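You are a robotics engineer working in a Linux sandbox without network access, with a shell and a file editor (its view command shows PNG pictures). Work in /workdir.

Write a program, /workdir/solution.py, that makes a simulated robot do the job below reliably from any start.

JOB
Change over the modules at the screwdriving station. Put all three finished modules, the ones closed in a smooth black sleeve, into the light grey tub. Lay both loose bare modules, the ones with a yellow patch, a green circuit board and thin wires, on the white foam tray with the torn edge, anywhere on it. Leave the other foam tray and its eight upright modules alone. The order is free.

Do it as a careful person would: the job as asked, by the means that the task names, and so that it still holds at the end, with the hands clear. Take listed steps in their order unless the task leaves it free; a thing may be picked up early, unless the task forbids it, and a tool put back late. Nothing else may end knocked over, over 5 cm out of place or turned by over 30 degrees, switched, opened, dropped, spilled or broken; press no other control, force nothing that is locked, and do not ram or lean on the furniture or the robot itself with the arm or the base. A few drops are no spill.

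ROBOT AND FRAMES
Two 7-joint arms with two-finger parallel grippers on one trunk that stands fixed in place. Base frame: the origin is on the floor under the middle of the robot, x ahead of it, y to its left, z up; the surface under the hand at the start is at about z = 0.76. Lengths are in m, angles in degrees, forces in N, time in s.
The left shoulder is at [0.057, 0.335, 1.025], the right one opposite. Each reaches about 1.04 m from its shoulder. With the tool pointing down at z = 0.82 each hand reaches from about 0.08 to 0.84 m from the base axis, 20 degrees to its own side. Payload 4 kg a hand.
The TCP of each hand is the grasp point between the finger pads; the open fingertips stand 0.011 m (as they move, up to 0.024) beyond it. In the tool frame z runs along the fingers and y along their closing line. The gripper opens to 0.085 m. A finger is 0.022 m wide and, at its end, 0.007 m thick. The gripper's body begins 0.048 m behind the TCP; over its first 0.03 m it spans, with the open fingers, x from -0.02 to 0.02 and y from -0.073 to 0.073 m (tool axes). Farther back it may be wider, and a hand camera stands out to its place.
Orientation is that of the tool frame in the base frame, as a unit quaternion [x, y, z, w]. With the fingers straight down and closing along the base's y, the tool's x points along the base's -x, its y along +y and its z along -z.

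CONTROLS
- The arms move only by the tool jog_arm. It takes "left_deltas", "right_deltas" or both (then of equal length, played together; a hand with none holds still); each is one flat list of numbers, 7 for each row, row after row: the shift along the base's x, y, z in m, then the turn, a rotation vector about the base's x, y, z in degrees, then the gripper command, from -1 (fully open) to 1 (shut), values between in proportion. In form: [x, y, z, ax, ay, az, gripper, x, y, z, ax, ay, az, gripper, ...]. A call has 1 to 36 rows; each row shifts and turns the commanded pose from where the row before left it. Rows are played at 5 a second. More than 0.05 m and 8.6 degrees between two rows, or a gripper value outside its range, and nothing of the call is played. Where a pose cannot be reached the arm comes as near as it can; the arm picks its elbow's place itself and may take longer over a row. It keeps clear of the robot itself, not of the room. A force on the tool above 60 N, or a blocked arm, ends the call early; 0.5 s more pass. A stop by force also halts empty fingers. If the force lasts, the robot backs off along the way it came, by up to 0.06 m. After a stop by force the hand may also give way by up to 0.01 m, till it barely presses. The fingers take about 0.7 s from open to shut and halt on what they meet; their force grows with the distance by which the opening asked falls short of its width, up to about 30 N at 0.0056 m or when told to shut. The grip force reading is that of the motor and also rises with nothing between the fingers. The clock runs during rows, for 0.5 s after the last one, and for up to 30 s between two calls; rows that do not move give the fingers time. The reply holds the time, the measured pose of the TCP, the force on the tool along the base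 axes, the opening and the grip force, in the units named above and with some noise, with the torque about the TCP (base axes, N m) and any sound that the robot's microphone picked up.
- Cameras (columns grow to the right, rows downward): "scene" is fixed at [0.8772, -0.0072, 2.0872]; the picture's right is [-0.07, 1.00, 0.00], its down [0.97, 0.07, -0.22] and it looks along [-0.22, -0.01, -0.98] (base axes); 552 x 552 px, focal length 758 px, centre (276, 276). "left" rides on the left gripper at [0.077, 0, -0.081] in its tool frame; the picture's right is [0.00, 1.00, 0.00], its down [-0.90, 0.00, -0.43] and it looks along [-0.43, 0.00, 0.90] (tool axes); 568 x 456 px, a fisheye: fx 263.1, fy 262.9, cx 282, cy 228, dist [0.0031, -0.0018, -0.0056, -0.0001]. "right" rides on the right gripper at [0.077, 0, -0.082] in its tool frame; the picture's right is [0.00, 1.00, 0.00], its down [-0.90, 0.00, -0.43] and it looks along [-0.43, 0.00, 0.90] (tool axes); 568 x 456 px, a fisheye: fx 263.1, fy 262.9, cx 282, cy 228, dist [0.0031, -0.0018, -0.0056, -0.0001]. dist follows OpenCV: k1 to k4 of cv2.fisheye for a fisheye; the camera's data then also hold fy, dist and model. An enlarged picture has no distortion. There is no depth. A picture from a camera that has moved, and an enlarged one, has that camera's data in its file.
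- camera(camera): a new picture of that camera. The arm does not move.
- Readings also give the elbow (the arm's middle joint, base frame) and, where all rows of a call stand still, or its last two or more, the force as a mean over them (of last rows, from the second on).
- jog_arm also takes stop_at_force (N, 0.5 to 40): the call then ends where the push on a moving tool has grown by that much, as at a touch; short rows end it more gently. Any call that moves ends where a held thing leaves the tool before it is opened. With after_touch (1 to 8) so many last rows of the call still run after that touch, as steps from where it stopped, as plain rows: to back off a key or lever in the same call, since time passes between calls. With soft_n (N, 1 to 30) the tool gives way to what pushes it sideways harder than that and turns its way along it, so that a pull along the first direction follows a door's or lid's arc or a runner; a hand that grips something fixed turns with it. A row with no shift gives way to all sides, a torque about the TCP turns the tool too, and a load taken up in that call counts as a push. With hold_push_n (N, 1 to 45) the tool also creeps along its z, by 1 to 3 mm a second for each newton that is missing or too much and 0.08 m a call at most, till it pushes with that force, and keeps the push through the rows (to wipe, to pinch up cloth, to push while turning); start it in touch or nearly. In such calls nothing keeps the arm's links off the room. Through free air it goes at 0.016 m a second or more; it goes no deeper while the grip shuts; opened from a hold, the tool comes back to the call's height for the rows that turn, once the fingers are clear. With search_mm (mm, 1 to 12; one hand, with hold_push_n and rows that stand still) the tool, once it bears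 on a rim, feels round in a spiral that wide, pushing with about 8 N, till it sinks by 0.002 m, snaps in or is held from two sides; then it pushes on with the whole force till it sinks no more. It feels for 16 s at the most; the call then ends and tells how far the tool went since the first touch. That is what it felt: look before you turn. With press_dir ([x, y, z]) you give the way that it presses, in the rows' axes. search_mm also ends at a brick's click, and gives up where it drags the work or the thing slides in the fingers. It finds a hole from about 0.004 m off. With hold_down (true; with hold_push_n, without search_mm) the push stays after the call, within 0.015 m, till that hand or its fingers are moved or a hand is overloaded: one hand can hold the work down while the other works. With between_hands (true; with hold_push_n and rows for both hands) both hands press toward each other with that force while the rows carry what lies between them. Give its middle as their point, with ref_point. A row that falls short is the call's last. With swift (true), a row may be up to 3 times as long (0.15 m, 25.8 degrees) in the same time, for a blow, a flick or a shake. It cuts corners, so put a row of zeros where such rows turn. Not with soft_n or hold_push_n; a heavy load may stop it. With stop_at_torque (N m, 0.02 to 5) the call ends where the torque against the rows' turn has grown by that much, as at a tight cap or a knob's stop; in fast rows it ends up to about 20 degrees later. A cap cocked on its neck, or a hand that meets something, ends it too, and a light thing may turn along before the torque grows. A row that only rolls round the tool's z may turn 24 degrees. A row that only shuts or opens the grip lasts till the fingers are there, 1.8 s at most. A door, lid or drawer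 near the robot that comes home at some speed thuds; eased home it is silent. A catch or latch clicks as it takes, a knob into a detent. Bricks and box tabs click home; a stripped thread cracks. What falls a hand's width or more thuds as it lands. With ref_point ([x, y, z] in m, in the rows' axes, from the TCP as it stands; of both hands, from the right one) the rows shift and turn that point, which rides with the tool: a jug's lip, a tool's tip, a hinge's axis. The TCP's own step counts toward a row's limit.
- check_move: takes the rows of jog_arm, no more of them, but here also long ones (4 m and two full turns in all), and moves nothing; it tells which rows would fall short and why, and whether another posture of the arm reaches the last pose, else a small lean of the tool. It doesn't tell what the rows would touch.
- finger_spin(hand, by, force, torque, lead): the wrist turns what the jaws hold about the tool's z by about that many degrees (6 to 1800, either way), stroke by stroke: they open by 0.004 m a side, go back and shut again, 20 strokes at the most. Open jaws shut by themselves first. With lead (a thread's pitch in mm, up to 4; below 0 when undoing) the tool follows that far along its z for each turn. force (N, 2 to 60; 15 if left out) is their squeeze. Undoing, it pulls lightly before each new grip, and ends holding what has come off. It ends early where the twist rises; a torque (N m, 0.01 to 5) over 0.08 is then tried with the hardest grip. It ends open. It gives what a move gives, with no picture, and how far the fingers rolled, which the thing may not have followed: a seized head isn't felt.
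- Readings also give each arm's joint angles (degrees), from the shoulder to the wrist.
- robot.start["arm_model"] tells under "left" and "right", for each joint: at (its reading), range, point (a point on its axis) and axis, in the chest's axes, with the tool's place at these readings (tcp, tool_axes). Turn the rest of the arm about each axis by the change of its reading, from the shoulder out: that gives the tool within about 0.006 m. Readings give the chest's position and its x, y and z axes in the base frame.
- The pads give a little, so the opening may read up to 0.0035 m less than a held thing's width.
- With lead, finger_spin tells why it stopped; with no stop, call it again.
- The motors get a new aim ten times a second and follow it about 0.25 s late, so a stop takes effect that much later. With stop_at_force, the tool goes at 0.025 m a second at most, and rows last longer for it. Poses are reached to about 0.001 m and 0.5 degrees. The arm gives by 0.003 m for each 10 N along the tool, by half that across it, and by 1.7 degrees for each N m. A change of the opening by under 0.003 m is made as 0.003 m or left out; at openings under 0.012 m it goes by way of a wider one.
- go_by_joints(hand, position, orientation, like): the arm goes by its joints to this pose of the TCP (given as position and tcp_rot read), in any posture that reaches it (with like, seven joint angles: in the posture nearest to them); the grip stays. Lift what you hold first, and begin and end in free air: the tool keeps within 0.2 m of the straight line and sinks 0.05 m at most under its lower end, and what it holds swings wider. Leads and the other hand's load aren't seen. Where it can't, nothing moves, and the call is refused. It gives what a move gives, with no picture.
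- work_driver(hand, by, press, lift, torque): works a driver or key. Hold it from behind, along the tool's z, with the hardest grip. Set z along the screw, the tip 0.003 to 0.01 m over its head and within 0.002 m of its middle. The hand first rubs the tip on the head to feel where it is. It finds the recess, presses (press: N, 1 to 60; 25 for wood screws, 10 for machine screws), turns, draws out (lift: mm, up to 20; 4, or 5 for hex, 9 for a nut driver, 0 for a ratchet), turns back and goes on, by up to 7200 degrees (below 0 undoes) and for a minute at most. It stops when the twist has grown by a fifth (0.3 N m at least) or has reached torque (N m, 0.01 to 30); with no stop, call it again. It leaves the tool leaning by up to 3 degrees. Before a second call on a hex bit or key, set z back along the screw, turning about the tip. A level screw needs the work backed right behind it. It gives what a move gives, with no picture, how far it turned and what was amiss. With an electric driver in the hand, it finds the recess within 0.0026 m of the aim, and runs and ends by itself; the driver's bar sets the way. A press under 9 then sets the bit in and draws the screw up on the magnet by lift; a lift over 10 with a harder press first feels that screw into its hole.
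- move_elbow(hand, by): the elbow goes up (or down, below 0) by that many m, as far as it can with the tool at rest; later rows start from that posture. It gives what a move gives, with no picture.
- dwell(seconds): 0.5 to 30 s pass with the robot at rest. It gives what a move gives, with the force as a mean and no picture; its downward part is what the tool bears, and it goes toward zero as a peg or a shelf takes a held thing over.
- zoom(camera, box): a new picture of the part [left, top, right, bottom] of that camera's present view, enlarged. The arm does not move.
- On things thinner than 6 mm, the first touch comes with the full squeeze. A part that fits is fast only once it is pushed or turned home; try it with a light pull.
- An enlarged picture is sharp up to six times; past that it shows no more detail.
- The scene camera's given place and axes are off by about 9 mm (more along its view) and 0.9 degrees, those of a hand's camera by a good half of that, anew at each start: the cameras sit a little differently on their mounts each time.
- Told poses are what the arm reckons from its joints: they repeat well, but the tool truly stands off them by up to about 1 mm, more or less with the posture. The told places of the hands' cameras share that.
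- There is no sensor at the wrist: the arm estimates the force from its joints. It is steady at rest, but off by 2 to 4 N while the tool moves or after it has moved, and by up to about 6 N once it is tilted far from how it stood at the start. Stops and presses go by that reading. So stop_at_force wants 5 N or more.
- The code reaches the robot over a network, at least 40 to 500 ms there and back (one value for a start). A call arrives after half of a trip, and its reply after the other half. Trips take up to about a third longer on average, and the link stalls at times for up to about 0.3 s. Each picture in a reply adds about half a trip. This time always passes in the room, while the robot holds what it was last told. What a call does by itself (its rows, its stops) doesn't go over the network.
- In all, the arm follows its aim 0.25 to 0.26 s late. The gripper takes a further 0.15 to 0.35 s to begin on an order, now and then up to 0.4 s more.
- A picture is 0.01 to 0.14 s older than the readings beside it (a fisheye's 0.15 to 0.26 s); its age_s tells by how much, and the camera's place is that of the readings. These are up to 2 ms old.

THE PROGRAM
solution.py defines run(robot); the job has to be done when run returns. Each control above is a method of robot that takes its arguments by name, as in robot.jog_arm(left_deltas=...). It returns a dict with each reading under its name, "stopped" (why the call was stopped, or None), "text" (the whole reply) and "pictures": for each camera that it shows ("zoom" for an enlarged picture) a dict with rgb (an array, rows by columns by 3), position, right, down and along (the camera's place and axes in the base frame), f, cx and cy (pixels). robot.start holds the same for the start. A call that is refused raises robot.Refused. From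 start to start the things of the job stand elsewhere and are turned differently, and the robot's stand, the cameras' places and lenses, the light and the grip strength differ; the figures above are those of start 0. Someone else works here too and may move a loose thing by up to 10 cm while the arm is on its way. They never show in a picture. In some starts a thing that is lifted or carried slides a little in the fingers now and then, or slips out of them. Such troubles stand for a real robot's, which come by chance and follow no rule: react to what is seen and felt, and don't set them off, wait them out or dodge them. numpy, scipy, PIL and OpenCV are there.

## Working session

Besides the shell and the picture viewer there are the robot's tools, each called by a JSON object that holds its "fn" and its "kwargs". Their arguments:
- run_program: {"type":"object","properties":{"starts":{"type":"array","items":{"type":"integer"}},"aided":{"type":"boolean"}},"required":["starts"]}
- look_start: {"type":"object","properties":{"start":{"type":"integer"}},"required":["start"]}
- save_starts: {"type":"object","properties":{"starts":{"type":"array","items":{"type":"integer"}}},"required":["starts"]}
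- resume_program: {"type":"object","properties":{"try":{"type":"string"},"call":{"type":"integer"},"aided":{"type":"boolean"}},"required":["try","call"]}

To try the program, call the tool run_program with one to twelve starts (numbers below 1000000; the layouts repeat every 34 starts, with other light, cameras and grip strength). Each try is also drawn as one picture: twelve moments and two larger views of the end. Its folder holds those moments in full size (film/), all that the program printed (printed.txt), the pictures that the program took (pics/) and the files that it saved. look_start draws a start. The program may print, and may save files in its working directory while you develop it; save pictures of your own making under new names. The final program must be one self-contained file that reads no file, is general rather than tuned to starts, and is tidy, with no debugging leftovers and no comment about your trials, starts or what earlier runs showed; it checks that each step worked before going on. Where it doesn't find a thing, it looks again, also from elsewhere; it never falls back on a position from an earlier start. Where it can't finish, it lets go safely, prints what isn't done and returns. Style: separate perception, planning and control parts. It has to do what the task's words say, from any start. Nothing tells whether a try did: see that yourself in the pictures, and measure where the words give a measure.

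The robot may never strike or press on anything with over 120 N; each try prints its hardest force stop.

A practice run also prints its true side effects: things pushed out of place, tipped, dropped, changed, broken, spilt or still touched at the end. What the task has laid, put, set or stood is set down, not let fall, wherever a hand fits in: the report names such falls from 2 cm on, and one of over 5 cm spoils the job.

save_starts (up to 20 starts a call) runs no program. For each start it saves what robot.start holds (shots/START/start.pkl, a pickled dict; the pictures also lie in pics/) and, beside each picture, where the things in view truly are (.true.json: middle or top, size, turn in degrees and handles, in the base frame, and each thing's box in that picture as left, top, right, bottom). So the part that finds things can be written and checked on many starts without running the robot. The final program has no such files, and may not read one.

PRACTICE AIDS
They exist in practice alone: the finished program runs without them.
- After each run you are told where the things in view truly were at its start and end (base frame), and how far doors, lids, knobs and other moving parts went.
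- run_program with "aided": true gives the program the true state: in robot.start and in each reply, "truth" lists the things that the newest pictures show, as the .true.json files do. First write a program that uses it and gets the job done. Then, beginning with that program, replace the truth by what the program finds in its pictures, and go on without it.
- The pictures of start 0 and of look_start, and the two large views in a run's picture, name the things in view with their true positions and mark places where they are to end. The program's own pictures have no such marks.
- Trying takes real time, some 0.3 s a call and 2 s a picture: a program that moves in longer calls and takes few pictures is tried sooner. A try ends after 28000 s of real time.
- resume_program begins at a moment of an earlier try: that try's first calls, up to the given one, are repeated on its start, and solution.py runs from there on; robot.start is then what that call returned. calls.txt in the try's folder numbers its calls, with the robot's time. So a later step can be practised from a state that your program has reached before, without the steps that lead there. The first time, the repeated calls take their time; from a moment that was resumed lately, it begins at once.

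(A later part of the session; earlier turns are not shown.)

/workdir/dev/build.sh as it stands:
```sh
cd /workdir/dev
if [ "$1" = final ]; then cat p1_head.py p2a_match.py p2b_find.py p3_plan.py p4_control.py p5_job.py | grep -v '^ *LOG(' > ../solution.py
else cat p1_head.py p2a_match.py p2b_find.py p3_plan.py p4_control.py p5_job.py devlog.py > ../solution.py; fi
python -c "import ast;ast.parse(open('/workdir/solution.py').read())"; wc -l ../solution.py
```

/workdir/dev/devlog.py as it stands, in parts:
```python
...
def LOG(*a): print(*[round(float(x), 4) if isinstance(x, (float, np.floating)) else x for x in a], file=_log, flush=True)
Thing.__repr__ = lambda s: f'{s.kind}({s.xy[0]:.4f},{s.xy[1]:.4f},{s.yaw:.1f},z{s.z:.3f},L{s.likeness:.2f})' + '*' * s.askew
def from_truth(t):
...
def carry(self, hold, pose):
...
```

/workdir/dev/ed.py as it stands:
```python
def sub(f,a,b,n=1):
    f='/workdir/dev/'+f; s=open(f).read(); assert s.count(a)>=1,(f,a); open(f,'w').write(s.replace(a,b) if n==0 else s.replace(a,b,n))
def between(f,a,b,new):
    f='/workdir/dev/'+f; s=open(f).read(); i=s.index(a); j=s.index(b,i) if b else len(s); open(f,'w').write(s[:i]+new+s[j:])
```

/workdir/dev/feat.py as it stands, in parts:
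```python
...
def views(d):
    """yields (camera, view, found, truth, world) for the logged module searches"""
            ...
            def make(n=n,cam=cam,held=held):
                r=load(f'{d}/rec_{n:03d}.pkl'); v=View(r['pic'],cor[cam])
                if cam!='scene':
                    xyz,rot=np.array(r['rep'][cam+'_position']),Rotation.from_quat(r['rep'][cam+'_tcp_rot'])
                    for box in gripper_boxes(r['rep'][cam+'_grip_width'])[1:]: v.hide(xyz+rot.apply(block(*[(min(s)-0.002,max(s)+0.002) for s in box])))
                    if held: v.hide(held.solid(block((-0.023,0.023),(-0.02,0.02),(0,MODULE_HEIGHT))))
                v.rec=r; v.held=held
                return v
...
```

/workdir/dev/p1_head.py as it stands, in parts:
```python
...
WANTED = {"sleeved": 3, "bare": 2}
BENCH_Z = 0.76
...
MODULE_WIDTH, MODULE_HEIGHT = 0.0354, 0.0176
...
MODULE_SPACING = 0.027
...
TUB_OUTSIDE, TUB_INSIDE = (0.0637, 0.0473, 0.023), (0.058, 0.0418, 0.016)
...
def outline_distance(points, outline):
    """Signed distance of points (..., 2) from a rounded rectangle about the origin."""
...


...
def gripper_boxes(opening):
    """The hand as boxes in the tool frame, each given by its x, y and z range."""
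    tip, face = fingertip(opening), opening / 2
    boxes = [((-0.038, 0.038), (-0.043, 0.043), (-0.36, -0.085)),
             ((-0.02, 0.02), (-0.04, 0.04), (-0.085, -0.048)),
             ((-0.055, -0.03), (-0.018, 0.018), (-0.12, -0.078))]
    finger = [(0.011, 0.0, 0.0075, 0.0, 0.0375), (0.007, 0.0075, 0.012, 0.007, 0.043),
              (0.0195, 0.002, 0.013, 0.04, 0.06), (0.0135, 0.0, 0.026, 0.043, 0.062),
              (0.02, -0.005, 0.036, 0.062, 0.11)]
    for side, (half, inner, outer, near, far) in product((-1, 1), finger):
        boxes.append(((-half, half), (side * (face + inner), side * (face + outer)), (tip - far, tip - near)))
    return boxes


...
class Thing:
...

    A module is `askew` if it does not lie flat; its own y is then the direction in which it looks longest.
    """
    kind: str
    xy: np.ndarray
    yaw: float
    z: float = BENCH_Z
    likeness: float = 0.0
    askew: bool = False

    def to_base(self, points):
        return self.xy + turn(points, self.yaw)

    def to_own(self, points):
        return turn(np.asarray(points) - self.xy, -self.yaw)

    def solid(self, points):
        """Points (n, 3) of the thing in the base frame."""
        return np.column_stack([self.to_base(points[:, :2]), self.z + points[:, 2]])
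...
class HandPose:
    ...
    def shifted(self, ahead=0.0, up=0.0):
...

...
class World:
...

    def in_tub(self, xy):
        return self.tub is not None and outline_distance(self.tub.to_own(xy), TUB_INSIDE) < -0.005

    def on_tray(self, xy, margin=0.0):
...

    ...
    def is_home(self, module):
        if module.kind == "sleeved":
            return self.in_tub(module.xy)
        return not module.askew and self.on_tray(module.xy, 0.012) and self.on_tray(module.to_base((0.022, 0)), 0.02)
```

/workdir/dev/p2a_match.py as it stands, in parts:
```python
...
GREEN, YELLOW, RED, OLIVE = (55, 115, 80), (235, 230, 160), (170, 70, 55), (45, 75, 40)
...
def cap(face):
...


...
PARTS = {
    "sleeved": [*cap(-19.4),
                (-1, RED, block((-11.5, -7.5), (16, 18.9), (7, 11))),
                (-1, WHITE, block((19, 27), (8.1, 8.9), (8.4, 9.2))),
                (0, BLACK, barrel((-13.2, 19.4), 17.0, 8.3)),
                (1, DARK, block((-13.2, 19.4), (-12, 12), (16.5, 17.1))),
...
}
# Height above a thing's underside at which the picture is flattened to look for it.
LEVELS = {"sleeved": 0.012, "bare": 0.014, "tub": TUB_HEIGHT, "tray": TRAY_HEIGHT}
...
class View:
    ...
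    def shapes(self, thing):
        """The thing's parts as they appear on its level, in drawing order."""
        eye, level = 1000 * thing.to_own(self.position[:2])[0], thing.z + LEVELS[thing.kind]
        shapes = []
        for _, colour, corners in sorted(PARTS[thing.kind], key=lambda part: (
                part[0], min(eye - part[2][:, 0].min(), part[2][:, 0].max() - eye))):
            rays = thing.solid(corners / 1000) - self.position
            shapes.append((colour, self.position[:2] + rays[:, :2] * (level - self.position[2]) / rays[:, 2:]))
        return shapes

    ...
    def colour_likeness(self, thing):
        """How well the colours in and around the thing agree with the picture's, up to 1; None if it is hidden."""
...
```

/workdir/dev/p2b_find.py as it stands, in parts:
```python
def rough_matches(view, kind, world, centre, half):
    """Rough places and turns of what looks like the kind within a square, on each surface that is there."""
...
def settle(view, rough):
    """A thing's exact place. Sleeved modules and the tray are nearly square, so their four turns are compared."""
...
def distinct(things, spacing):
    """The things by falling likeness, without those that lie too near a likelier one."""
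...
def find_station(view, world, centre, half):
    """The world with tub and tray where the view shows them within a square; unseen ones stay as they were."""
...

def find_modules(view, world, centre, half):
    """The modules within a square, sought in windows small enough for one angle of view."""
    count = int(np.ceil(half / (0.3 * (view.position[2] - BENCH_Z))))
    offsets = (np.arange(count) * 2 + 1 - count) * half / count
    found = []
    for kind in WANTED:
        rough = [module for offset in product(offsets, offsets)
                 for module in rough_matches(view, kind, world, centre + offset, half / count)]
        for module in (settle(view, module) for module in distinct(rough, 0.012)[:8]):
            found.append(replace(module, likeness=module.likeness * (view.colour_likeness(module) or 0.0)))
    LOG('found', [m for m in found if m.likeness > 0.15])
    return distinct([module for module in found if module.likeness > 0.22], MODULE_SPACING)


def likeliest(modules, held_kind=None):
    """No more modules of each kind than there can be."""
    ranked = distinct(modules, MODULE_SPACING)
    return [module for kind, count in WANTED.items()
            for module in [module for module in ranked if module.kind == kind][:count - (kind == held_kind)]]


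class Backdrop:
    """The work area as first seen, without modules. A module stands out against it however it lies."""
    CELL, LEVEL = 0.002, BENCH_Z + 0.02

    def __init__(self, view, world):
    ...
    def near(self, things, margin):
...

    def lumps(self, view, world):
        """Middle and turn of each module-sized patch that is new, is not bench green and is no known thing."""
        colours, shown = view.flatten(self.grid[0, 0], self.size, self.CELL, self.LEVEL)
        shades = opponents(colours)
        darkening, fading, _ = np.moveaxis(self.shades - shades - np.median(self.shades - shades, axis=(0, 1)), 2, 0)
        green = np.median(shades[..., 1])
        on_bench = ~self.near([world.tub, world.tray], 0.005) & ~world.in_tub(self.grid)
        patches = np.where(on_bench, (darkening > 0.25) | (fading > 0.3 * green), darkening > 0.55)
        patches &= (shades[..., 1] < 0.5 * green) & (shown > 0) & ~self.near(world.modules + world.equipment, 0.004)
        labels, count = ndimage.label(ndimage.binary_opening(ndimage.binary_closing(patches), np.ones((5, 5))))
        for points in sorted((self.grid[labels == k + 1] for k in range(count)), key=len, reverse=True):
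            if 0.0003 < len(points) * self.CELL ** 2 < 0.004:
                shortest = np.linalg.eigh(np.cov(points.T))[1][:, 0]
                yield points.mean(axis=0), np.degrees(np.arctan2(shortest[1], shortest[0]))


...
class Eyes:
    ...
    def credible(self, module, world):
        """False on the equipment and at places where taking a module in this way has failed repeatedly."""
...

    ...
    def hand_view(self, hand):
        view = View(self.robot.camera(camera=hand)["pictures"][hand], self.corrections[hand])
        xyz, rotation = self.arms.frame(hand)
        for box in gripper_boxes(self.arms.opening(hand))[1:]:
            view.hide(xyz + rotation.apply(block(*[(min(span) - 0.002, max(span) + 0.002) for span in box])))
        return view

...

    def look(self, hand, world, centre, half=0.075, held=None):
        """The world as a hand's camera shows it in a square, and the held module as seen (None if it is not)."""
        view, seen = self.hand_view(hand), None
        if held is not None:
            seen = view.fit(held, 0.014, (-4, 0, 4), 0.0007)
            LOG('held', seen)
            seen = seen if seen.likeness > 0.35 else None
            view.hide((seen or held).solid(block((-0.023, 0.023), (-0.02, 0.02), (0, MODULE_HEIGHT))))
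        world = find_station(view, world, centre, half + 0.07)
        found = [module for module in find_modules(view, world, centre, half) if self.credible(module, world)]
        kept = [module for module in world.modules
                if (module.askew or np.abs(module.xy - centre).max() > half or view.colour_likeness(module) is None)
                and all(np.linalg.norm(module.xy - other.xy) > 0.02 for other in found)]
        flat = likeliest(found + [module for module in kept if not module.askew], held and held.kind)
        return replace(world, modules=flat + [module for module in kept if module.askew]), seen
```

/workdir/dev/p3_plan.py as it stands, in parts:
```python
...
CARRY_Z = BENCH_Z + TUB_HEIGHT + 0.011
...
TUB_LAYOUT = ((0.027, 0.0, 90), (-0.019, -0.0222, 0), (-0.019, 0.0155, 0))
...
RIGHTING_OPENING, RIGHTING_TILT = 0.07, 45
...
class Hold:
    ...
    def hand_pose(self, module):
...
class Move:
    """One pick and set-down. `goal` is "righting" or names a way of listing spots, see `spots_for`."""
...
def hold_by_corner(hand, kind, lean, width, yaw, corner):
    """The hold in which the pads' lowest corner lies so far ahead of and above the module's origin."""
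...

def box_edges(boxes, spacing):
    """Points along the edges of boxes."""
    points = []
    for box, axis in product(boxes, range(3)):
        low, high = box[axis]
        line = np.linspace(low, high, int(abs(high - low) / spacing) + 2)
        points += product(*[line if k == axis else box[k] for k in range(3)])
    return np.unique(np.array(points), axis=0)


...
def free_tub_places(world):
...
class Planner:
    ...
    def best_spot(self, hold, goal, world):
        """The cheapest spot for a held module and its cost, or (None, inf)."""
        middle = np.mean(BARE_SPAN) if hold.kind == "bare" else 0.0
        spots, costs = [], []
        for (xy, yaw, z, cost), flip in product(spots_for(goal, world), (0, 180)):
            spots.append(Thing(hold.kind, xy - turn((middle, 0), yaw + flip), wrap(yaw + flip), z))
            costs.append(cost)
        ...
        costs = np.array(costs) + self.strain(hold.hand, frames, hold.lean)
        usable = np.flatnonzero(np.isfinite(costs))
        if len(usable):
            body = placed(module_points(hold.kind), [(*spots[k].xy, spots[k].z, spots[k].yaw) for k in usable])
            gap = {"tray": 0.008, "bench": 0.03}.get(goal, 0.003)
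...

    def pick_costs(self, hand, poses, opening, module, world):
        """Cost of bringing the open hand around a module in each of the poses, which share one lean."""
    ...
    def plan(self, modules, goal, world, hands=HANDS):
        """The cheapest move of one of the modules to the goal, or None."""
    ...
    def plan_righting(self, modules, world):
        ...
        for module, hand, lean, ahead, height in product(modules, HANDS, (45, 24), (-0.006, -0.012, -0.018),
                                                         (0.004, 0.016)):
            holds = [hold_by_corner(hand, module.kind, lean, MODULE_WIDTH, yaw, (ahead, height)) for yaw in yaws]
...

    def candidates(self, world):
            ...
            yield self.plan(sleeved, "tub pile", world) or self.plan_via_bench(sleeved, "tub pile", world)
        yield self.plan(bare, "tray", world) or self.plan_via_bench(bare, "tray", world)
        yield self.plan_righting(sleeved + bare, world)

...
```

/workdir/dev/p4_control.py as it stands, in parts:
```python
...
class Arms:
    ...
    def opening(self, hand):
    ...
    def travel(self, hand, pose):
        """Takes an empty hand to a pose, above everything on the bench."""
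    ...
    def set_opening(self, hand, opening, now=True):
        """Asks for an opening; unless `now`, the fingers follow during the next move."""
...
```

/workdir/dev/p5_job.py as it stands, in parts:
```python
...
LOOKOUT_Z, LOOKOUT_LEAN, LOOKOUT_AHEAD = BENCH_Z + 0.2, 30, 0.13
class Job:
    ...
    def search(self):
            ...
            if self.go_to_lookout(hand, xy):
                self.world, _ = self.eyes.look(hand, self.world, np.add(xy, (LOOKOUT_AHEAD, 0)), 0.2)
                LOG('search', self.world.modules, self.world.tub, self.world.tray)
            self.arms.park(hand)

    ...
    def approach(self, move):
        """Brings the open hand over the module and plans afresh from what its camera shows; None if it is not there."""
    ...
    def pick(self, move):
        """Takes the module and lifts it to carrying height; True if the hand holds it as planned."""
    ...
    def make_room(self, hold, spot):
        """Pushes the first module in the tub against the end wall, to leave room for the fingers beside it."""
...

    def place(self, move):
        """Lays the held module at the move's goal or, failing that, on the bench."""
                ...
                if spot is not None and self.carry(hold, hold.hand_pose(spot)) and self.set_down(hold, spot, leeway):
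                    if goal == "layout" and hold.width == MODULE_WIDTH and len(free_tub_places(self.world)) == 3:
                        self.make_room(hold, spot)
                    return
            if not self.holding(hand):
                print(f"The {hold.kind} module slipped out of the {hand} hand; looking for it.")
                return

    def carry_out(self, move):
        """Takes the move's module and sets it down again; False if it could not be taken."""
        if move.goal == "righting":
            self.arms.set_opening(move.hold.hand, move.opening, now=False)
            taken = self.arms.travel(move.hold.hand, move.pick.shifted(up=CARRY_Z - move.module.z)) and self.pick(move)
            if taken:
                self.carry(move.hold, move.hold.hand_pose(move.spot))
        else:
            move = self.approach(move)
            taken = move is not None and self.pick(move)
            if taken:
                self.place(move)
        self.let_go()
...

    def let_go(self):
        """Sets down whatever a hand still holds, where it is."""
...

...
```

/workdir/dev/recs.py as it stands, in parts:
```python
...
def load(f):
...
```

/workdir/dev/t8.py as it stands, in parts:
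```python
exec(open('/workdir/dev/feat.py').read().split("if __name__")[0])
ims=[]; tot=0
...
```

```bash
cd /workdir && python - <<'E'
import sys,glob; sys.path.insert(0,'dev')
from recs import *
for d in sorted(glob.glob('runs/01[13]_start*')):
    for f in sorted(glob.glob(d+'/rec_*.pkl'))[::-1]:
        r=pickle.load(open(f,'rb')); t=r['truth']; t=t['things'] if isinstance(t,dict) else t
        e=[(x['name'][:4],x['centre'][2],x.get('tilt')) for x in t if x['name'].endswith('module')]
        if len(e)>=5: print(d,e); break
E
python dev/summ.py runs/013_start{38,39} | cut -c1-330; grep -l slipped runs/0{07,08,09,10}*/printed.txt | while read f; do d=$(dirname $f); echo $d; grep -B4 -A12 "left the tool" $d/log.txt | grep -v "^found\|^  \[" | cut -c1-250; done
```

```text
runs/011_start34 [('fini', 0.773, 0), ('fini', 0.773, 0), ('slee', 0.773, 180), ('elec', 0.783, 0), ('elec', 0.783, 0)]
runs/011_start35 [('fini', 0.773, 180), ('fini', 0.788, 90), ('slee', 0.773, 0), ('elec', 0.783, 0), ('elec', 0.781, 8)]
runs/011_start36 [('fini', 0.773, 0), ('fini', 0.773, 0), ('slee', 0.779, 72), ('elec', 0.781, 8), ('elec', 0.781, 35)]
runs/011_start37 [('fini', 0.773, 0), ('fini', 0.773, 0), ('slee', 0.773, 0), ('elec', 0.783, 0), ('elec', 0.783, 0)]
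runs/011_start38 [('fini', 0.773, 0), ('fini', 0.773, 0), ('slee', 0.776, 57), ('elec', 0.791, 90), ('elec', 0.783, 0)]
runs/011_start39 [('fini', 0.78, 78), ('fini', 0.773, 180), ('slee', 0.773, 0), ('elec', 0.783, 0), ('elec', 0.783, 0)]
runs/013_start35 [('fini', 0.791, 0), ('fini', 0.773, 0), ('slee', 0.773, 0), ('elec', 0.783, 0), ('elec', 0.781, 7)]
runs/013_start36 [('fini', 0.773, 0), ('fini', 0.773, 0), ('slee', 0.773, 0), ('elec', 0.783, 0), ('elec', 0.783, 0)]
runs/013_start38 [('fini', 0.773, 0), ('fini', 0.773, 0), ('slee', 0.773, 0), ('elec', 0.781, 7), ('elec', 0.783, 0)]
runs/013_start39 [('fini', 0.773, 0), ('fini', 0.773, 0), ('slee', 0.773, 0), ('elec', 0.781, 7), ('elec', 0.783, 0)]
runs/013_start41 [('fini', 0.8, 23), ('fini', 0.773, 0), ('slee', 0.773, 0), ('elec', 0.783, 0), ('elec', 0.783, 0)]
runs/013_start42 [('fini', 0.773, 0), ('fini', 0.773, 0), ('slee', 0.773, 0), ('elec', 0.783, 180), ('elec', 0.781, 8)]
== runs/013_start38
SU[sl.75 sl.55 sl.43 ba.50 ba.48] | 
  sleeved 0.667,-0.110,149 left l24 h-31 layout 0.2 t 39.9 | grip 0.0352 0.0354 | DROPPED sleeved | SU[sl.55 sl.49 sl.43 ba.50 ba.47] | 
  sleeved 0.721,0.128,-116 left l33 h-26 layout 3.3 t 92.8 | grip 0.0392 0.039 | held0.52 | spot layout None inf slid 0.0012 | held0.53 | spot bench 0.3222 slid 0.0008 | touch 0.0005 True | SU[sl.73 sl.55 sl.43 ba.50 ba.48] | 
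  sleeved 0.593,-0.011,-120 right l33 h60 layout 1.0 t 158.8 | grip 0.0352 0.0354 | DROPPED sleeved | SU[sl.63 sl.55 sl.43 ba.50 ba.48] | 
  sleeved 0.688,0.059,-162 left l24 h18 layout 0.5 t 210.8 | grip 0.0352 0.0354 | DROPPED sleeved | SU[sl.54 sl.54 sl.43 ba.50 ba.48] | 
  sleeved 0.681,0.102,-36 left l24 h-36 tub floor 0.0 t 261.5 | grip 0.0352 0.0354 | DROPPED sleeved | SU[sl.68 sl.55 sl.43 ba.50 ba.48] | 
  sleeved 0.684,0.124,177 left l24 h-3 tub floor 0.0 t 312.8 | grip 0.0352 0.0354 | held0.56 | spot tub floor 0.0005 slid -0.0 | DROPPED sleeved | SU[sl.73 sl.55 sl.44 ba.50 ba.48] | 
  sleeved 0.800,0.083,163 left l18 h-17 layout 2.5 t 370.7 | grip 0.0352 0.0354 | held0.57 | spot layout 0.1857 slid 0.0007 | touch 0.0 True | SU[sl.61 sl.55 sl.43 ba.50 ba.47] | 
  sleeved 0.877,-0.150,-90 right l33 h0 layout 1.5 t 442.5 | grip 0.0389 0.039 | held0.53 | spot layout 0.2264 slid 0.0007 | touch 0.0004 True | SU[sl.61 sl.56 sl.54 ba.50 ba.48] | 
  sleeved 0.811,-0.195,-89 right l30 h1 layout 2.0 t 506.7 | grip 0.0389 0.039 | held0.59 | spot layout 0.353 slid 0.0006 | touch 0.0011 True | SU[sl.61 sl.61 sl.58 ba.50 ba.47] | 
  bare 0.579,-0.095,-165 right l24 h15 tray 0.1 t 569.6 | grip 0.0352 0.0354 | held0.44 | spot tray 0.0291 slid 0.0001 | touch 0.0002 True | SU[sl.61 sl.61 sl.58 ba.47 ba.34] | 
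  bare 0.508,0.022,114 right l24 h114 tray 1.0 t 628.4 | grip 0.0348 0.0354 | held0.56 | spot tray 0.0599 slid 0.0001 | touch -0.0002 True | SU[sl.61 sl.61 sl.58 ba.41 ba.33]
== runs/013_start39
SU[sl.76 sl.57 sl.54 ba.47 ba.45] | 
  sleeved 0.706,-0.170,-7 left l27 h-7 layout 0.6 t 37.2 | grip 0.0352 0.0354 | held0.62 | spot layout 0.3143 slid -0.0006 | DROPPED sleeved | SU[sl.72 sl.57 sl.54 ba.47 ba.45] | 
  sleeved 0.887,-0.243,-96 right l30 h-6 layout 1.4 t 94.4 | grip 0.0393 0.039 | held0.47 | spot layout 0.188 slid 0.0007 | DROPPED sleeved | SU[sl.70 sl.65 sl.57 ba.47 ba.45] | 
  sleeved 0.818,-0.281,-95 right l30 h-5 tub floor 2.0 t 148.8 | grip 0.0393 0.039 | DROPPED sleeved | lumps [([0.772, -0.092], -110)] | SU[sl.70 sl.64 ba.47 ba.45 sl.00] | 
  sleeved 0.772,-0.092,-110 right l0 h70 righting 2.1 t 195.9 | grip 0.0324 0.0354 | SU[sl.75 sl.69 sl.64 ba.47 ba.45] | 
  sleeved 0.609,-0.126,-140 left l33 h-50 tub floor 1.3 t 241.1 | grip 0.0393 0.039 | held0.47 | spot tub floor 0.1188 slid -0.0001 | touch 0.0003 True | SU[sl.69 sl.68 sl.63 ba.47 ba.45] | 
  bare 0.694,0.133,-2 right l24 h-2 tray 0.3 t 304.0 | grip 0.0352 0.0354 | held0.58 | spot tray 0.0526 slid 0.0006 | touch -0.0 True | SU[sl.69 sl.68 sl.63 ba.47 ba.42] | 
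  bare 0.718,-0.042,88 right l21 h88 tray 1.5 t 362.5 | grip 0.0348 0.0354 | held0.64 | spot tray 0.0707 slid 0.0005 | DROPPED bare | lumps [([0.727, -0.263], -63)] | SU[sl.69 sl.68 sl.63 ba.43 ba.00] | 
  bare 0.727,-0.263,-63 left l0 h-48 righting 2.5 t 415.6 | grip 0.0364 0.0354 | SU[sl.69 sl.68 sl.63 ba.56 ba.43] | 
  bare 0.592,-0.110,-50 right l18 h-50 tray 1.0 t 463.7 | grip 0.0352 0.0354 | held0.64 | spot tray 0.0265 slid 0.0002 | DROPPED bare | SU[sl.69 sl.68 sl.63 ba.42 ba.33] | 
  bare 0.775,-0.266,-30 right l21 h-30 tray 0.7 t 516.2 | grip 0.0352 0.0354 | held0.59 | spot tray 0.0675 slid 0.0009 | touch 0.0006 False | SU[sl.69 sl.68 sl.63 ba.42 ba.37]
runs/008_start4
move sleeved(0.6710,-0.1102,148.6,z0.760,L0.75) left lean 24 heading -31 layout 0.2 t 37.0
grip 0.0351 0.0354
   stopped: stopped in row 5 (left hand): the held thing left the tool; the commanded pose is now the measured one t 74.2
survey [sleeved(0.6779,-0.0910,152.3,z0.760,L0.75), sleeved(0.8126,-0.1937,-89.5,z0.774,L0.56), sleeved(0.8768,-0.1505,-90.3,z0.774,L0.47), bare(0.5146,0.0192,114.3,z0.760,L0.53), bare(0.5852,-0.0949,-165.7,z0.760,L0.53)] tub(0.7843,0.0605,89.8,z0.76
move sleeved(0.6779,-0.0910,152.3,z0.760,L0.75) left lean 24 heading -28 layout 0.2 t 79.6
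--
move bare(0.5852,-0.0949,-165.7,z0.760,L0.53) right lean 24 heading 14 tray 0.1 t 299.0
grip 0.0351 0.0354
   stopped: stopped in row 7 (right hand): the held thing left the tool; the commanded pose is now the measured one t 334.7
survey [sleeved(0.7663,0.0417,-89.6,z0.764,L0.61), sleeved(0.8056,0.0419,-90.0,z0.764,L0.59), sleeved(0.7867,0.0992,174.4,z0.764,L0.57), bare(0.6694,-0.1187,-173.9,z0.760,L0.54), bare(0.5145,0.0192,114.3,z0.760,L0.53)] tub(0.7844,0.0609,89.6,z0.760,L
move bare(0.6694,-0.1187,-173.9,z0.760,L0.54) right lean 24 heading 6 tray 0.1 t 339.3
```

```bash
cd /workdir && for s in 34 35 36; do tail -1 runs/011_start$s/calls.txt | cut -c1-100; done; cat > solution.py <<'E'
def run(robot):
    pass
E
```

```text
164 476.5 s zoom
243 839.3 s jog_arm
379 1578.8 s jog_arm
```

{"fn": "resume_program", "kwargs": {"try": "011_start34", "call": 164, "aided": true}}

```text
start 34: the program ran to its end; ended at 477 s after 0 calls; force stops 0; side effects: none; picture: runs/014_start34/film.png
truly, at the start (base frame, m): finished module middle [0.859, -0.157, 0.783], turned -87.0 degrees; pass tub middle [0.816, 0.102, 0.777], turned -87.0 degrees; finished module middle [0.921, -0.11, 0.783], turned -87.0 degrees; sleeved module middle [0.638, -0.035, 0.769], turned 132.0 degrees; electronics module middle [0.629, 0.18, 0.769], turned 104.0 degrees; torn foam tray top [0.871, -0.122, 0.774], turned -91.0 degrees; electronics module middle [0.549, 0.035, 0.769], turned -154.0 degrees; screwdriver direction switch middle [0.64, -0.394, 0.8], slid to -0.004 (shut -0.004, open 0.004); screwdriver trigger middle [0.688, -0.356, 0.803], turned to -0.0 degrees (shut 0.0, open 3.0); auto-feed screwdriver middle [0.726, -0.303, 0.782], turned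 -137.0 degrees; clear screw tube middle [0.749, -0.348, 0.823]; separator door middle [0.863, -0.323, 0.974], turned to 0.0 degrees (shut 0.0, open 110.0); vibration dial middle [0.858, -0.391, 1.068], turned to -0.0 degrees (shut -110.0, open 110.0); feeder power switch middle [0.835, -0.463, 1.075], turned to 24.0 degrees (shut -24.0, open 24.0); screwdriver hose bundle middle [0.77, -0.463, 0.767]
truly, at the end (base frame, m): finished module middle [0.8, 0.081, 0.773], turned -88.0 degrees; pass tub middle [0.816, 0.103, 0.777], turned -87.0 degrees; finished module middle [0.839, 0.082, 0.773], turned -88.0 degrees; sleeved module middle [0.813, 0.141, 0.773], turned 178.0 degrees; electronics module middle [0.87, -0.092, 0.783], turned 0.0 degrees; torn foam tray top [0.872, -0.122, 0.774], turned -91.0 degrees; electronics module middle [0.878, -0.153, 0.783], turned -179.0 degrees; screwdriver direction switch middle [0.64, -0.394, 0.8], slid to -0.004 (shut -0.004, open 0.004); screwdriver trigger middle [0.688, -0.356, 0.803], turned to -0.0 degrees (shut 0.0, open 3.0); auto-feed screwdriver middle [0.726, -0.303, 0.782], turned -137.0 degrees; clear screw tube middle [0.749, -0.348, 0.823]
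truly, parts that move: screwdriver direction switch slides from -4 (shut) to 4 (open) mm: -4 at the start, -4 to -4 on the way, -4 at the end; screwdriver trigger turns from 0 (shut) to 3 (open) degrees: -0 at the start, -0 to -0 on the way, -0 at the end; separator door turns from 0 (shut) to 110 (open) degrees: 0 at the start, 0 to 0 on the way, 0 at the end; vibration dial turns from -110 (shut) to 110 (open) degrees: -0 at the start, -0 to -0 on the way, -0 at the end; feeder power switch turns from -24 (shut) to 24 (open) degrees: 24 at the start, 24 to 24 on the way, 24 at the end
```

{"fn": "resume_program", "kwargs": {"try": "011_start35", "call": 243, "aided": true}}

```text
start 35: the program ran to its end; ended at 839 s after 0 calls; force stops 0; side effects: none; picture: runs/015_start35/film.png
truly, at the start (base frame, m): finished module middle [0.773, -0.255, 0.783], turned -95.0 degrees; pass tub middle [0.765, 0.008, 0.777], turned -95.0 degrees; finished module middle [0.841, -0.216, 0.783], turned -95.0 degrees; sleeved module middle [0.645, -0.098, 0.769], turned -48.0 degrees; electronics module middle [0.465, 0.044, 0.769], turned 102.0 degrees; torn foam tray top [0.79, -0.222, 0.774], turned -98.0 degrees; electronics module middle [0.539, -0.057, 0.769], turned -1.0 degrees; screwdriver trigger middle [0.577, -0.429, 0.803], turned to -0.0 degrees (shut 0.0, open 3.0); screwdriver direction switch middle [0.525, -0.461, 0.8], slid to -0.004 (shut -0.004, open 0.004); clear screw tube middle [0.639, -0.43, 0.823]; auto-feed screwdriver middle [0.622, -0.382, 0.782], turned -145.0 degrees; separator door middle [0.755, -0.42, 0.974], turned to 0.0 degrees (shut 0.0, open 110.0); tape strip middle [0.703, -0.06, 0.76], turned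 -95.0 degrees; torn foam tray middle [0.784, -0.222, 0.767], turned -98.0 degrees; screwdriver hose bundle middle [0.645, -0.547, 0.767]
truly, at the end (base frame, m): finished module middle [0.781, -0.025, 0.773], turned 87.0 degrees; pass tub middle [0.759, -0.007, 0.777], turned -92.0 degrees; finished module middle [0.749, -0.029, 0.788], turned -19.0 degrees; sleeved module middle [0.765, 0.023, 0.773], turned -4.0 degrees; electronics module middle [0.78, -0.253, 0.783], turned -9.0 degrees; torn foam tray top [0.79, -0.222, 0.774], turned -98.0 degrees; electronics module middle [0.791, -0.195, 0.781], turned -10.0 degrees; screwdriver direction switch middle [0.525, -0.461, 0.8], slid to -0.004 (shut -0.004, open 0.004); screwdriver trigger middle [0.577, -0.429, 0.803], turned to -0.0 degrees (shut 0.0, open 3.0); clear screw tube middle [0.639, -0.43, 0.823]; auto-feed screwdriver middle [0.622, -0.382, 0.782], turned -145.0 degrees; screwdriver hose bundle middle [0.645, -0.547, 0.767]; separator door middle [0.755, -0.42, 0.974], turned to 0.0 degrees (shut 0.0, open 110.0); module holder middle [0.728, 0.513, 0.775], turned -92.0 degrees
truly, parts that move: screwdriver trigger turns from 0 (shut) to 3 (open) degrees: -0 at the start, -0 to -0 on the way, -0 at the end; screwdriver direction switch slides from -4 (shut) to 4 (open) mm: -4 at the start, -4 to -4 on the way, -4 at the end; separator door turns from 0 (shut) to 110 (open) degrees: 0 at the start, 0 to 0 on the way, 0 at the end
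```

```bash
cd /workdir && awk '$2>335 && $2<362' runs/013_start42/calls.txt | cut -c1-80
```

```text
107 335.4 s jog_arm
108 335.6 s camera
109 338.6 s jog_arm
110 339.7 s jog_arm
111 340.8 s jog_arm
112 343.5 s jog_arm
113 345.6 s jog_arm
114 347.5 s jog_arm
115 353.0 s jog_arm
116 354.1 s jog_arm
117 355.8 s jog_arm
118 357.5 s jog_arm
```

{"fn": "resume_program", "kwargs": {"try": "013_start42", "call": 117, "aided": true}}

```text
start 42: the program ran to its end; ended at 356 s after 0 calls; force stops 0; side effects: module tipped; picture: runs/016_start42/film.png
truly, at the start (base frame, m): finished module middle [0.767, -0.119, 0.783], turned -88.0 degrees; pass tub middle [0.726, 0.141, 0.777], turned -88.0 degrees; finished module middle [0.83, -0.072, 0.783], turned -88.0 degrees; sleeved module middle [0.634, -0.019, 0.769], turned -117.0 degrees; electronics module middle [0.433, 0.181, 0.769], turned -161.0 degrees; torn foam tray top [0.78, -0.084, 0.774], turned -91.0 degrees; electronics module middle [0.615, 0.134, 0.769], turned 41.0 degrees; screwdriver trigger middle [0.595, -0.316, 0.803], turned to -0.0 degrees (shut 0.0, open 3.0); vibration dial middle [0.764, -0.353, 1.068], turned to -0.0 degrees (shut -110.0, open 110.0); screwdriver direction switch middle [0.547, -0.354, 0.8], slid to -0.004 (shut -0.004, open 0.004); separator door middle [0.77, -0.285, 0.974], turned to 0.0 degrees (shut 0.0, open 110.0); clear screw tube middle [0.655, -0.309, 0.823]; feeder power switch middle [0.741, -0.425, 1.075], turned to 24.0 degrees (shut -24.0, open 24.0); auto-feed screwdriver middle [0.633, -0.264, 0.782], turned -138.0 degrees; screwdriver hose bundle middle [0.676, -0.424, 0.767]; screw feeder middle [0.872, -0.394, 0.91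], turned -171.0 degrees
truly, at the end (base frame, m): finished module middle [0.709, 0.117, 0.773], turned -86.0 degrees; pass tub middle [0.726, 0.141, 0.777], turned -88.0 degrees; finished module middle [0.748, 0.118, 0.773], turned -87.0 degrees; sleeved module middle [0.726, 0.18, 0.773], turned 179.0 degrees; electronics module middle [0.762, -0.099, 0.801], turned -1.0 degrees; torn foam tray top [0.78, -0.084, 0.774], turned -91.0 degrees; electronics module middle [0.779, -0.054, 0.783], turned -1.0 degrees; torn foam tray middle [0.775, -0.085, 0.767], turned -91.0 degrees; separator door middle [0.77, -0.285, 0.974], turned to 0.0 degrees (shut 0.0, open 110.0); clear screw tube middle [0.655, -0.309, 0.823]; tape strip middle [0.673, 0.066, 0.76], turned -88.0 degrees; manual feed button middle [0.888, -0.264, 0.818], slid to -0.0 (shut 0.0, open 0.002); auto-feed screwdriver middle [0.633, -0.264, 0.782], turned -138.0 degrees; change bit button middle [0.886, -0.264, 0.792], slid to -0.0 (shut 0.0, open 0.002); screwdriver trigger middle [0.595, -0.316, 0.803], turned to -0.0 degrees (shut 0.0, open 3.0); cable tie offcut middle [0.99, -0.189, 0.761], turned -14.0 degrees
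truly, parts that move: screwdriver trigger turns from 0 (shut) to 3 (open) degrees: -0 at the start, -0 to -0 on the way, -0 at the end; vibration dial turns from -110 (shut) to 110 (open) degrees: -0 at the start, -0 to -0 on the way, -0 at the end; screwdriver direction switch slides from -4 (shut) to 4 (open) mm: -4 at the start, -4 to -4 on the way, -4 at the end; separator door turns from 0 (shut) to 110 (open) degrees: 0 at the start, 0 to 0 on the way, 0 at the end; feeder power switch turns from -24 (shut) to 24 (open) degrees: 24 at the start, 24 to 24 on the way, 24 at the end; manual feed button slides from 0 (shut) to 2 (open) mm: -0 at the start, -0 to -0 on the way, -0 at the end; change bit button slides from 0 (shut) to 2 (open) mm: -0 at the start, -0 to -0 on the way, -0 at the end
```

{"fn": "resume_program", "kwargs": {"try": "013_start42", "call": 108, "aided": true}}

```text
start 42: the program ran to its end; ended at 336 s after 0 calls; force stops 0; side effects: none; picture: runs/017_start42/film.png
truly, at the start (base frame, m): finished module middle [0.767, -0.119, 0.783], turned -88.0 degrees; pass tub middle [0.726, 0.141, 0.777], turned -88.0 degrees; finished module middle [0.83, -0.072, 0.783], turned -88.0 degrees; sleeved module middle [0.634, -0.019, 0.769], turned -117.0 degrees; electronics module middle [0.433, 0.181, 0.769], turned -161.0 degrees; torn foam tray top [0.78, -0.084, 0.774], turned -91.0 degrees; electronics module middle [0.615, 0.134, 0.769], turned 41.0 degrees; screwdriver trigger middle [0.595, -0.316, 0.803], turned to -0.0 degrees (shut 0.0, open 3.0); vibration dial middle [0.764, -0.353, 1.068], turned to -0.0 degrees (shut -110.0, open 110.0); screwdriver direction switch middle [0.547, -0.354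, 0.8], slid to -0.004 (shut -0.004, open 0.004); separator door middle [0.77, -0.285, 0.974], turned to 0.0 degrees (shut 0.0, open 110.0); clear screw tube middle [0.655, -0.309, 0.823]; feeder power switch middle [0.741, -0.425, 1.075], turned to 24.0 degrees (shut -24.0, open 24.0); auto-feed screwdriver middle [0.633, -0.264, 0.782], turned -138.0 degrees; screwdriver hose bundle middle [0.676, -0.424, 0.767]; screw feeder middle [0.872, -0.394, 0.91], turned -171.0 degrees
truly, at the end (base frame, m): finished module middle [0.709, 0.117, 0.773], turned -86.0 degrees; pass tub middle [0.726, 0.141, 0.777], turned -88.0 degrees; finished module middle [0.748, 0.118, 0.773], turned -87.0 degrees; sleeved module middle [0.726, 0.18, 0.773], turned 179.0 degrees; electronics module middle [0.433, 0.181, 0.769], turned -161.0 degrees; torn foam tray top [0.78, -0.084, 0.774], turned -91.0 degrees; electronics module middle [0.779, -0.054, 0.783], turned -1.0 degrees; tape strip middle [0.673, 0.066, 0.76], turned -88.0 degrees; module holder middle [0.626, 0.637, 0.775], turned -85.0 degrees; torn foam tray middle [0.774, -0.085, 0.767], turned -91.0 degrees
truly, parts that move: screwdriver trigger turns from 0 (shut) to 3 (open) degrees: -0 at the start, -0 to -0 on the way, -0 at the end; vibration dial turns from -110 (shut) to 110 (open) degrees: -0 at the start, -0 to -0 on the way, -0 at the end; screwdriver direction switch slides from -4 (shut) to 4 (open) mm: -4 at the start, -4 to -4 on the way, -4 at the end; separator door turns from 0 (shut) to 110 (open) degrees: 0 at the start, 0 to 0 on the way, 0 at the end; feeder power switch turns from -24 (shut) to 24 (open) degrees: 24 at the start, 24 to 24 on the way, 24 at the end
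```

```bash
cd /workdir && python - <<'E'
exec(open('/workdir/dev/ed.py').read())
sub('p1_head.py','''    askew: bool = False
''','''    askew: bool = False
    face_down: bool = False
''')
sub('p1_head.py','''    def in_tub(self, xy):
        return self.tub is not None and outline_distance(self.tub.to_own(xy), TUB_INSIDE) < -0.005''','''    def in_tub(self, xy, margin=0.005):
        return self.tub is not None and outline_distance(self.tub.to_own(xy), TUB_INSIDE) < -margin''')
sub('p1_head.py','''            return self.in_tub(module.xy)
        return not module.askew and self.on_tray(module.xy, 0.012) and self.on_tray(module.to_base((0.022, 0)), 0.02)''','''            return self.in_tub(module.xy, 0.012)
        well_on = self.on_tray(module.xy, 0.015) and self.on_tray(module.to_base((0.022, 0)), 0.022)
        return well_on and not module.askew and not module.face_down''')
sub('p1_head.py','''    boxes = [((-0.038, 0.038), (-0.043, 0.043), (-0.36, -0.085)),
''','''    boxes = [((-0.038, 0.038), (-0.043, 0.043), (-0.36, -0.085)),
             ((0.038, 0.105), (-0.025, 0.025), (-0.125, -0.07)),
''')
sub('p1_head.py','"""The hand as boxes in the tool frame, each given by its x, y and z range."""','"""The hand as boxes (x, y and z range) in the tool frame: wrist, camera, palm, plug, then the fingers."""')
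sub('p2b_find.py','gripper_boxes(self.arms.opening(hand))[1:]','gripper_boxes(self.arms.opening(hand))[2:]')
sub('feat.py',"_grip_width'])[1:]","_grip_width'])[2:]")
sub('p2a_match.py','''# Height above a thing's underside at which''','''PARTS["face down"] = [(layer, colour, corners * (1, -1, 1)) for layer, colour, corners in PARTS["bare"]
                      if colour != YELLOW]
# Height above a thing's underside at which''')
sub('p2a_match.py','''        shapes = []
        for _, colour, corners in sorted(PARTS[thing.kind], key=lambda part: (''','''        parts, shapes = PARTS["face down" if thing.face_down else thing.kind], []
        for _, colour, corners in sorted(parts, key=lambda part: (''')
sub('p2b_find.py','''        for module in (settle(view, module) for module in distinct(rough, 0.012)[:8]):
''','''        for guess, face_down in product(distinct(rough, 0.012)[:8], (False, True) if kind == "bare" else (False,)):
            module = settle(view, replace(guess, face_down=face_down))
''')
sub('p2b_find.py','''        darkening, fading, _ = np.moveaxis(self.shades - shades - np.median(self.shades - shades, axis=(0, 1)), 2, 0)
        green = np.median(shades[..., 1])
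        on_bench = ~self.near([world.tub, world.tray], 0.005) & ~world.in_tub(self.grid)
        patches = np.where(on_bench, (darkening > 0.25) | (fading > 0.3 * green), darkening > 0.55)
''','''        change = shades - self.shades - np.median(shades - self.shades, axis=(0, 1))
        green, in_tub = np.median(shades[..., 1]), world.in_tub(self.grid, -0.005)
        darker, yellower = change[..., 0] < np.where(in_tub, -0.55, -0.25), change[..., 2] > 0.12
        paler = (change[..., 1] < -0.3 * green) & ~in_tub & ~self.near([world.tub, world.tray], 0.005)
        patches = darker | yellower | paler
''')
sub('devlog.py',"+ '*' * s.askew","+ '*' * s.askew + '^' * s.face_down")
sub('summ.py',"\\*? (.*)'","[*^]? (.*)'")
# planning
sub('p3_plan.py','''def box_edges(''','''def turning_holds(hand):
    """The holds before and after a tilt that rolls a bare module a quarter turn over its cap."""
    return [hold_by_corner(hand, "bare", lean, MODULE_WIDTH, 180, (ahead, 0.002))
            for lean, ahead in ((51, -0.002), (-30, 0.005))]


def box_edges(''')
sub('p3_plan.py','''        usable = np.flatnonzero(np.isfinite(costs))
        if len(usable):
            body''','''        for turning in turning_holds(hold.hand) if goal == "turning" else ():
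            costs += self.pick_costs(hold.hand, [*map(turning.hand_pose, spots)], RIGHTING_OPENING, spots[0], world)
        usable = np.flatnonzero(np.isfinite(costs))
        if len(usable):
            body''')
sub('p3_plan.py','(0.004, 0.016)):','(0.004, 0.016, 0.037)):')
sub('p3_plan.py','''        yield self.plan(bare, "tray", world) or''','''        yield self.plan([module for module in bare if module.face_down], "turning", world)
        yield self.plan(bare, "tray", world) or''')
# job
sub('p5_job.py','''                        self.make_room(hold, spot)
''','''                        self.make_room(hold, spot)
                    if goal == "turning":
                        self.turn_over(hand, spot)
''')
sub('p5_job.py','''    def place(self, move):''','''    def tip(self, move):
        """Takes a module without a closer look and sets it down tilted; True if it got there."""
        hand = move.hold.hand
        self.arms.set_opening(hand, move.opening, now=False)
        carried = (self.arms.travel(hand, move.pick.shifted(up=CARRY_Z - move.module.z)) and self.pick(move)
                   and self.carry(move.hold, move.hold.hand_pose(move.spot)))
        self.let_go()
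        return carried

    def turn_over(self, hand, module):
        """Rolls a face-down bare module onto its cap and on to its back."""
        hold, tilted = turning_holds(hand)
        quarter_turn = Move(module, tilted, hold.hand_pose(module), RIGHTING_OPENING, "righting", module, 0.0)
        if self.tip(quarter_turn):
            self.tip(quarter_turn)

    def place(self, move):''')
between('p5_job.py','''        if move.goal == "righting":
            self.arms.set_opening''','    def let_go','''        if move.goal == "righting":
            return self.tip(move)
        move = self.approach(move)
        taken = move is not None and self.pick(move)
        if taken:
            self.place(move)
        self.let_go()
        return taken

''')
sub('p5_job.py','''                self.world, _ = self.eyes.look(hand, self.world, np.add(xy, (LOOKOUT_AHEAD, 0)), 0.2)
''','''                self.world = self.eyes.look_around(hand, self.world, np.add(xy, (LOOKOUT_AHEAD, 0)))
''')
sub('p2b_find.py','''    def look(self, hand, world, centre, half=0.075, held=None):
        """The world as a hand's camera shows it in a square, and the held module as seen (None if it is not)."""
        view, seen = self.hand_view(hand), None
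''','''    def look_around(self, hand, world, centre):
        """The world with what more a hand's camera shows in a wide square."""
        view = self.hand_view(hand)
        world = find_station(view, world, centre, 0.27)
        found = [module for module in find_modules(view, world, centre, 0.2) if self.credible(module, world)]
        return replace(world, modules=likeliest(world.modules + found))

    def look(self, hand, world, centre, held=None):
        """The world as a hand's camera shows it in a small square, and the held module as seen (None if it is not)."""
        view, seen, half = self.hand_view(hand), None, 0.075
''')
E
bash dev/build.sh; python dev/t8.py 007 008 009 010 011 013 | cut -c1-260
cat > dev/t9.py <<'E'
"""face up against face down, on recorded views"""
exec(open('/workdir/dev/feat.py').read().split("if __name__")[0])
rows=[]
for d in sorted(sum((glob.glob(f'/workdir/runs/{a}*') for a in sys.argv[1:]),[])):
    done=set()
    for cam,n,make,found,truth in views(d):
        v=None
        for f in found:
            key=(cam=='scene',*(f.xy*50).round(),f.kind)
            if key in done: continue
            done.add(key); v=v or make(); T=from_truth(v.rec['truth'])
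            t=min([t for t in T if t.kind in WANTED],key=lambda t:np.linalg.norm(t.xy-f.xy),default=None)
            what='none' if t is None or np.linalg.norm(t.xy-f.xy)>0.025 else t.kind+('' if t.likeness<15 else '^' if t.likeness>165 else '*')
            if f.kind!='bare': continue
            L=[]
            for down in (False,True):
                m=settle(v,replace(f,face_down=down)); L.append(m.likeness*(v.colour_likeness(m) or 0))
            rows.append((what,cam=='scene',f.z>0.77,*L))
import collections
g=collections.defaultdict(list)
for r in rows: g[r[:3]].append(r[3:])
for k in sorted(g):
    a=np.array(g[k]); print(k,len(a),'up',a[:,0].min().round(2),a[:,0].max().round(2),'down',a[:,1].min().round(2),a[:,1].max().round(2),'up-down',(a[:,0]-a[:,1]).min().round(2),(a[:,0]-a[:,1]).max().round(2))
E
python dev/t9.py 008 009 010 013
```

```text
1360 ../solution.py
011_start35 24 lumps [([0.717, -0.059], -119)] missing [('sleeved', [0.72, -0.057, 0.78], -38.0, 81)]
011_start35 69 lumps [([0.749, -0.026], 164)] missing [('sleeved', [0.749, -0.029, 0.788], -19.0, 90)]
011_start36 11 lumps [([0.687, 0.149], -170)] missing [('sleeved', [0.691, 0.157, 0.779], -152.0, 72)]
011_start38 17 lumps [([0.726, 0.129], 161)] missing [('sleeved', [0.725, 0.122, 0.776], -105.0, 58)]
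011_start38 53 lumps [([0.726, 0.128], 163), ([0.738, -0.129], 177)] missing [('sleeved', [0.726, 0.122, 0.776], -105.0, 57), ('bare', [0.74, -0.13, 0.791], 8.0, 90)]
011_start39 25 lumps [([0.759, -0.088], -109)] missing [('sleeved', [0.761, -0.092, 0.78], -53.0, 78)]
013_start36 32 lumps [([0.74, -0.117], -165)] missing [('bare', [0.724, -0.123, 0.783], -175.0, 0)]
013_start39 25 lumps [([0.772, -0.092], -110)] missing [('sleeved', [0.775, -0.094, 0.779], -56.0, 75)]
013_start39 51 lumps [([0.727, -0.263], -63)] missing [('bare', [0.728, -0.264, 0.792], -43.0, 90)]
013_start41 39 lumps [([0.767, 0.003], -90)] missing [('sleeved', [0.765, 0.005, 0.8], -55.0, 23)]
013_start42 45 lumps [([0.755, -0.098], 148)] missing [('bare', [0.762, -0.099, 0.801], -1.0, 112)]
013_start42 57 lumps [([0.758, -0.118], 171)] missing [('bare', [0.777, -0.116, 0.783], -1.0, 180)]
013_start42 69 lumps [([0.759, -0.118], 173)] missing [('bare', [0.777, -0.115, 0.783], -2.0, 180)]
262
('bare', False, False) 53 up 0.38 0.6 down 0.11 0.3 up-down 0.21 0.38
('bare', False, True) 25 up 0.17 0.52 down 0.01 0.25 up-down 0.16 0.34
('bare', True, False) 53 up 0.28 0.56 down 0.08 0.29 up-down 0.19 0.32
('bare', True, True) 49 up 0.16 0.47 down 0.02 0.21 up-down 0.14 0.34
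('bare^', False, False) 2 up 0.29 0.31 down 0.44 0.46 up-down -0.17 -0.13
('bare^', True, False) 2 up 0.27 0.35 down 0.37 0.46 up-down -0.11 -0.1
('none', False, True) 1 up 0.2 0.2 down 0.08 0.08 up-down 0.12 0.12
('sleeved', False, False) 3 up 0.16 0.32 down 0.18 0.39 up-down -0.08 -0.01
('sleeved', False, True) 6 up 0.15 0.16 down 0.16 0.19 up-down -0.03 -0.0
('sleeved', True, False) 20 up 0.15 0.2 down 0.07 0.23 up-down -0.03 0.09
```

```bash
cd /workdir && python - <<'E'
exec(open('/workdir/dev/ed.py').read())
between('p2b_find.py','def find_modules(','def likeliest(','''def find_modules(view, world, centre, half):
    """The modules within a square, sought in windows small enough for one angle of view.

    A faint match counts only where the world already has such a module.
    """
    count = int(np.ceil(half / (0.3 * (view.position[2] - BENCH_Z))))
    offsets = (np.arange(count) * 2 + 1 - count) * half / count
    guesses = [(module, 0.14) for module in world.modules
               if not module.askew and np.abs(module.xy - centre).max() < half]
    for kind in WANTED:
        rough = [module for offset in product(offsets, offsets)
                 for module in rough_matches(view, kind, world, centre + offset, half / count)]
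        guesses += [(replace(module, face_down=face_down), 0.22) for module in distinct(rough, 0.012)[:8]
                    for face_down in ((False, True) if kind == "bare" else (False,))]
    found = []
    for guess, least_likeness in guesses:
        module = settle(view, guess)
        module.likeness *= view.colour_likeness(module) or 0.0
        if module.likeness > least_likeness:
            found.append(module)
    LOG('found', found)
    return distinct(found, MODULE_SPACING)


''')
sub('p5_job.py','''                    if goal == "layout" and hold.width == MODULE_WIDTH and len(free_tub_places(self.world)) == 3:
                        self.make_room(hold, spot)
                    if goal == "turning":
                        self.turn_over(hand, spot)
                    return
''','''                    self.follow_up(goal, hold, spot)
                    return
''')
sub('p5_job.py','''    def place(self, move):''','''    def follow_up(self, goal, hold, spot):
        """What is left to do once a module has been set down at its spot."""
        if goal == "layout" and hold.width == MODULE_WIDTH and len(free_tub_places(self.world)) == len(TUB_LAYOUT):
            self.make_room(hold, spot)
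        elif goal == "turning":
            self.turn_over(hold.hand, spot)
        else:
            self.world.modules.append(spot)

    def place(self, move):''')
E
sed -i 's/^DROP = .*/DROP = 0.3/' dev/devlog.py; bash dev/build.sh; sed -i 's/^DROP = .*/DROP = 0.0/' dev/devlog.py
```

```text
1375 ../solution.py
```

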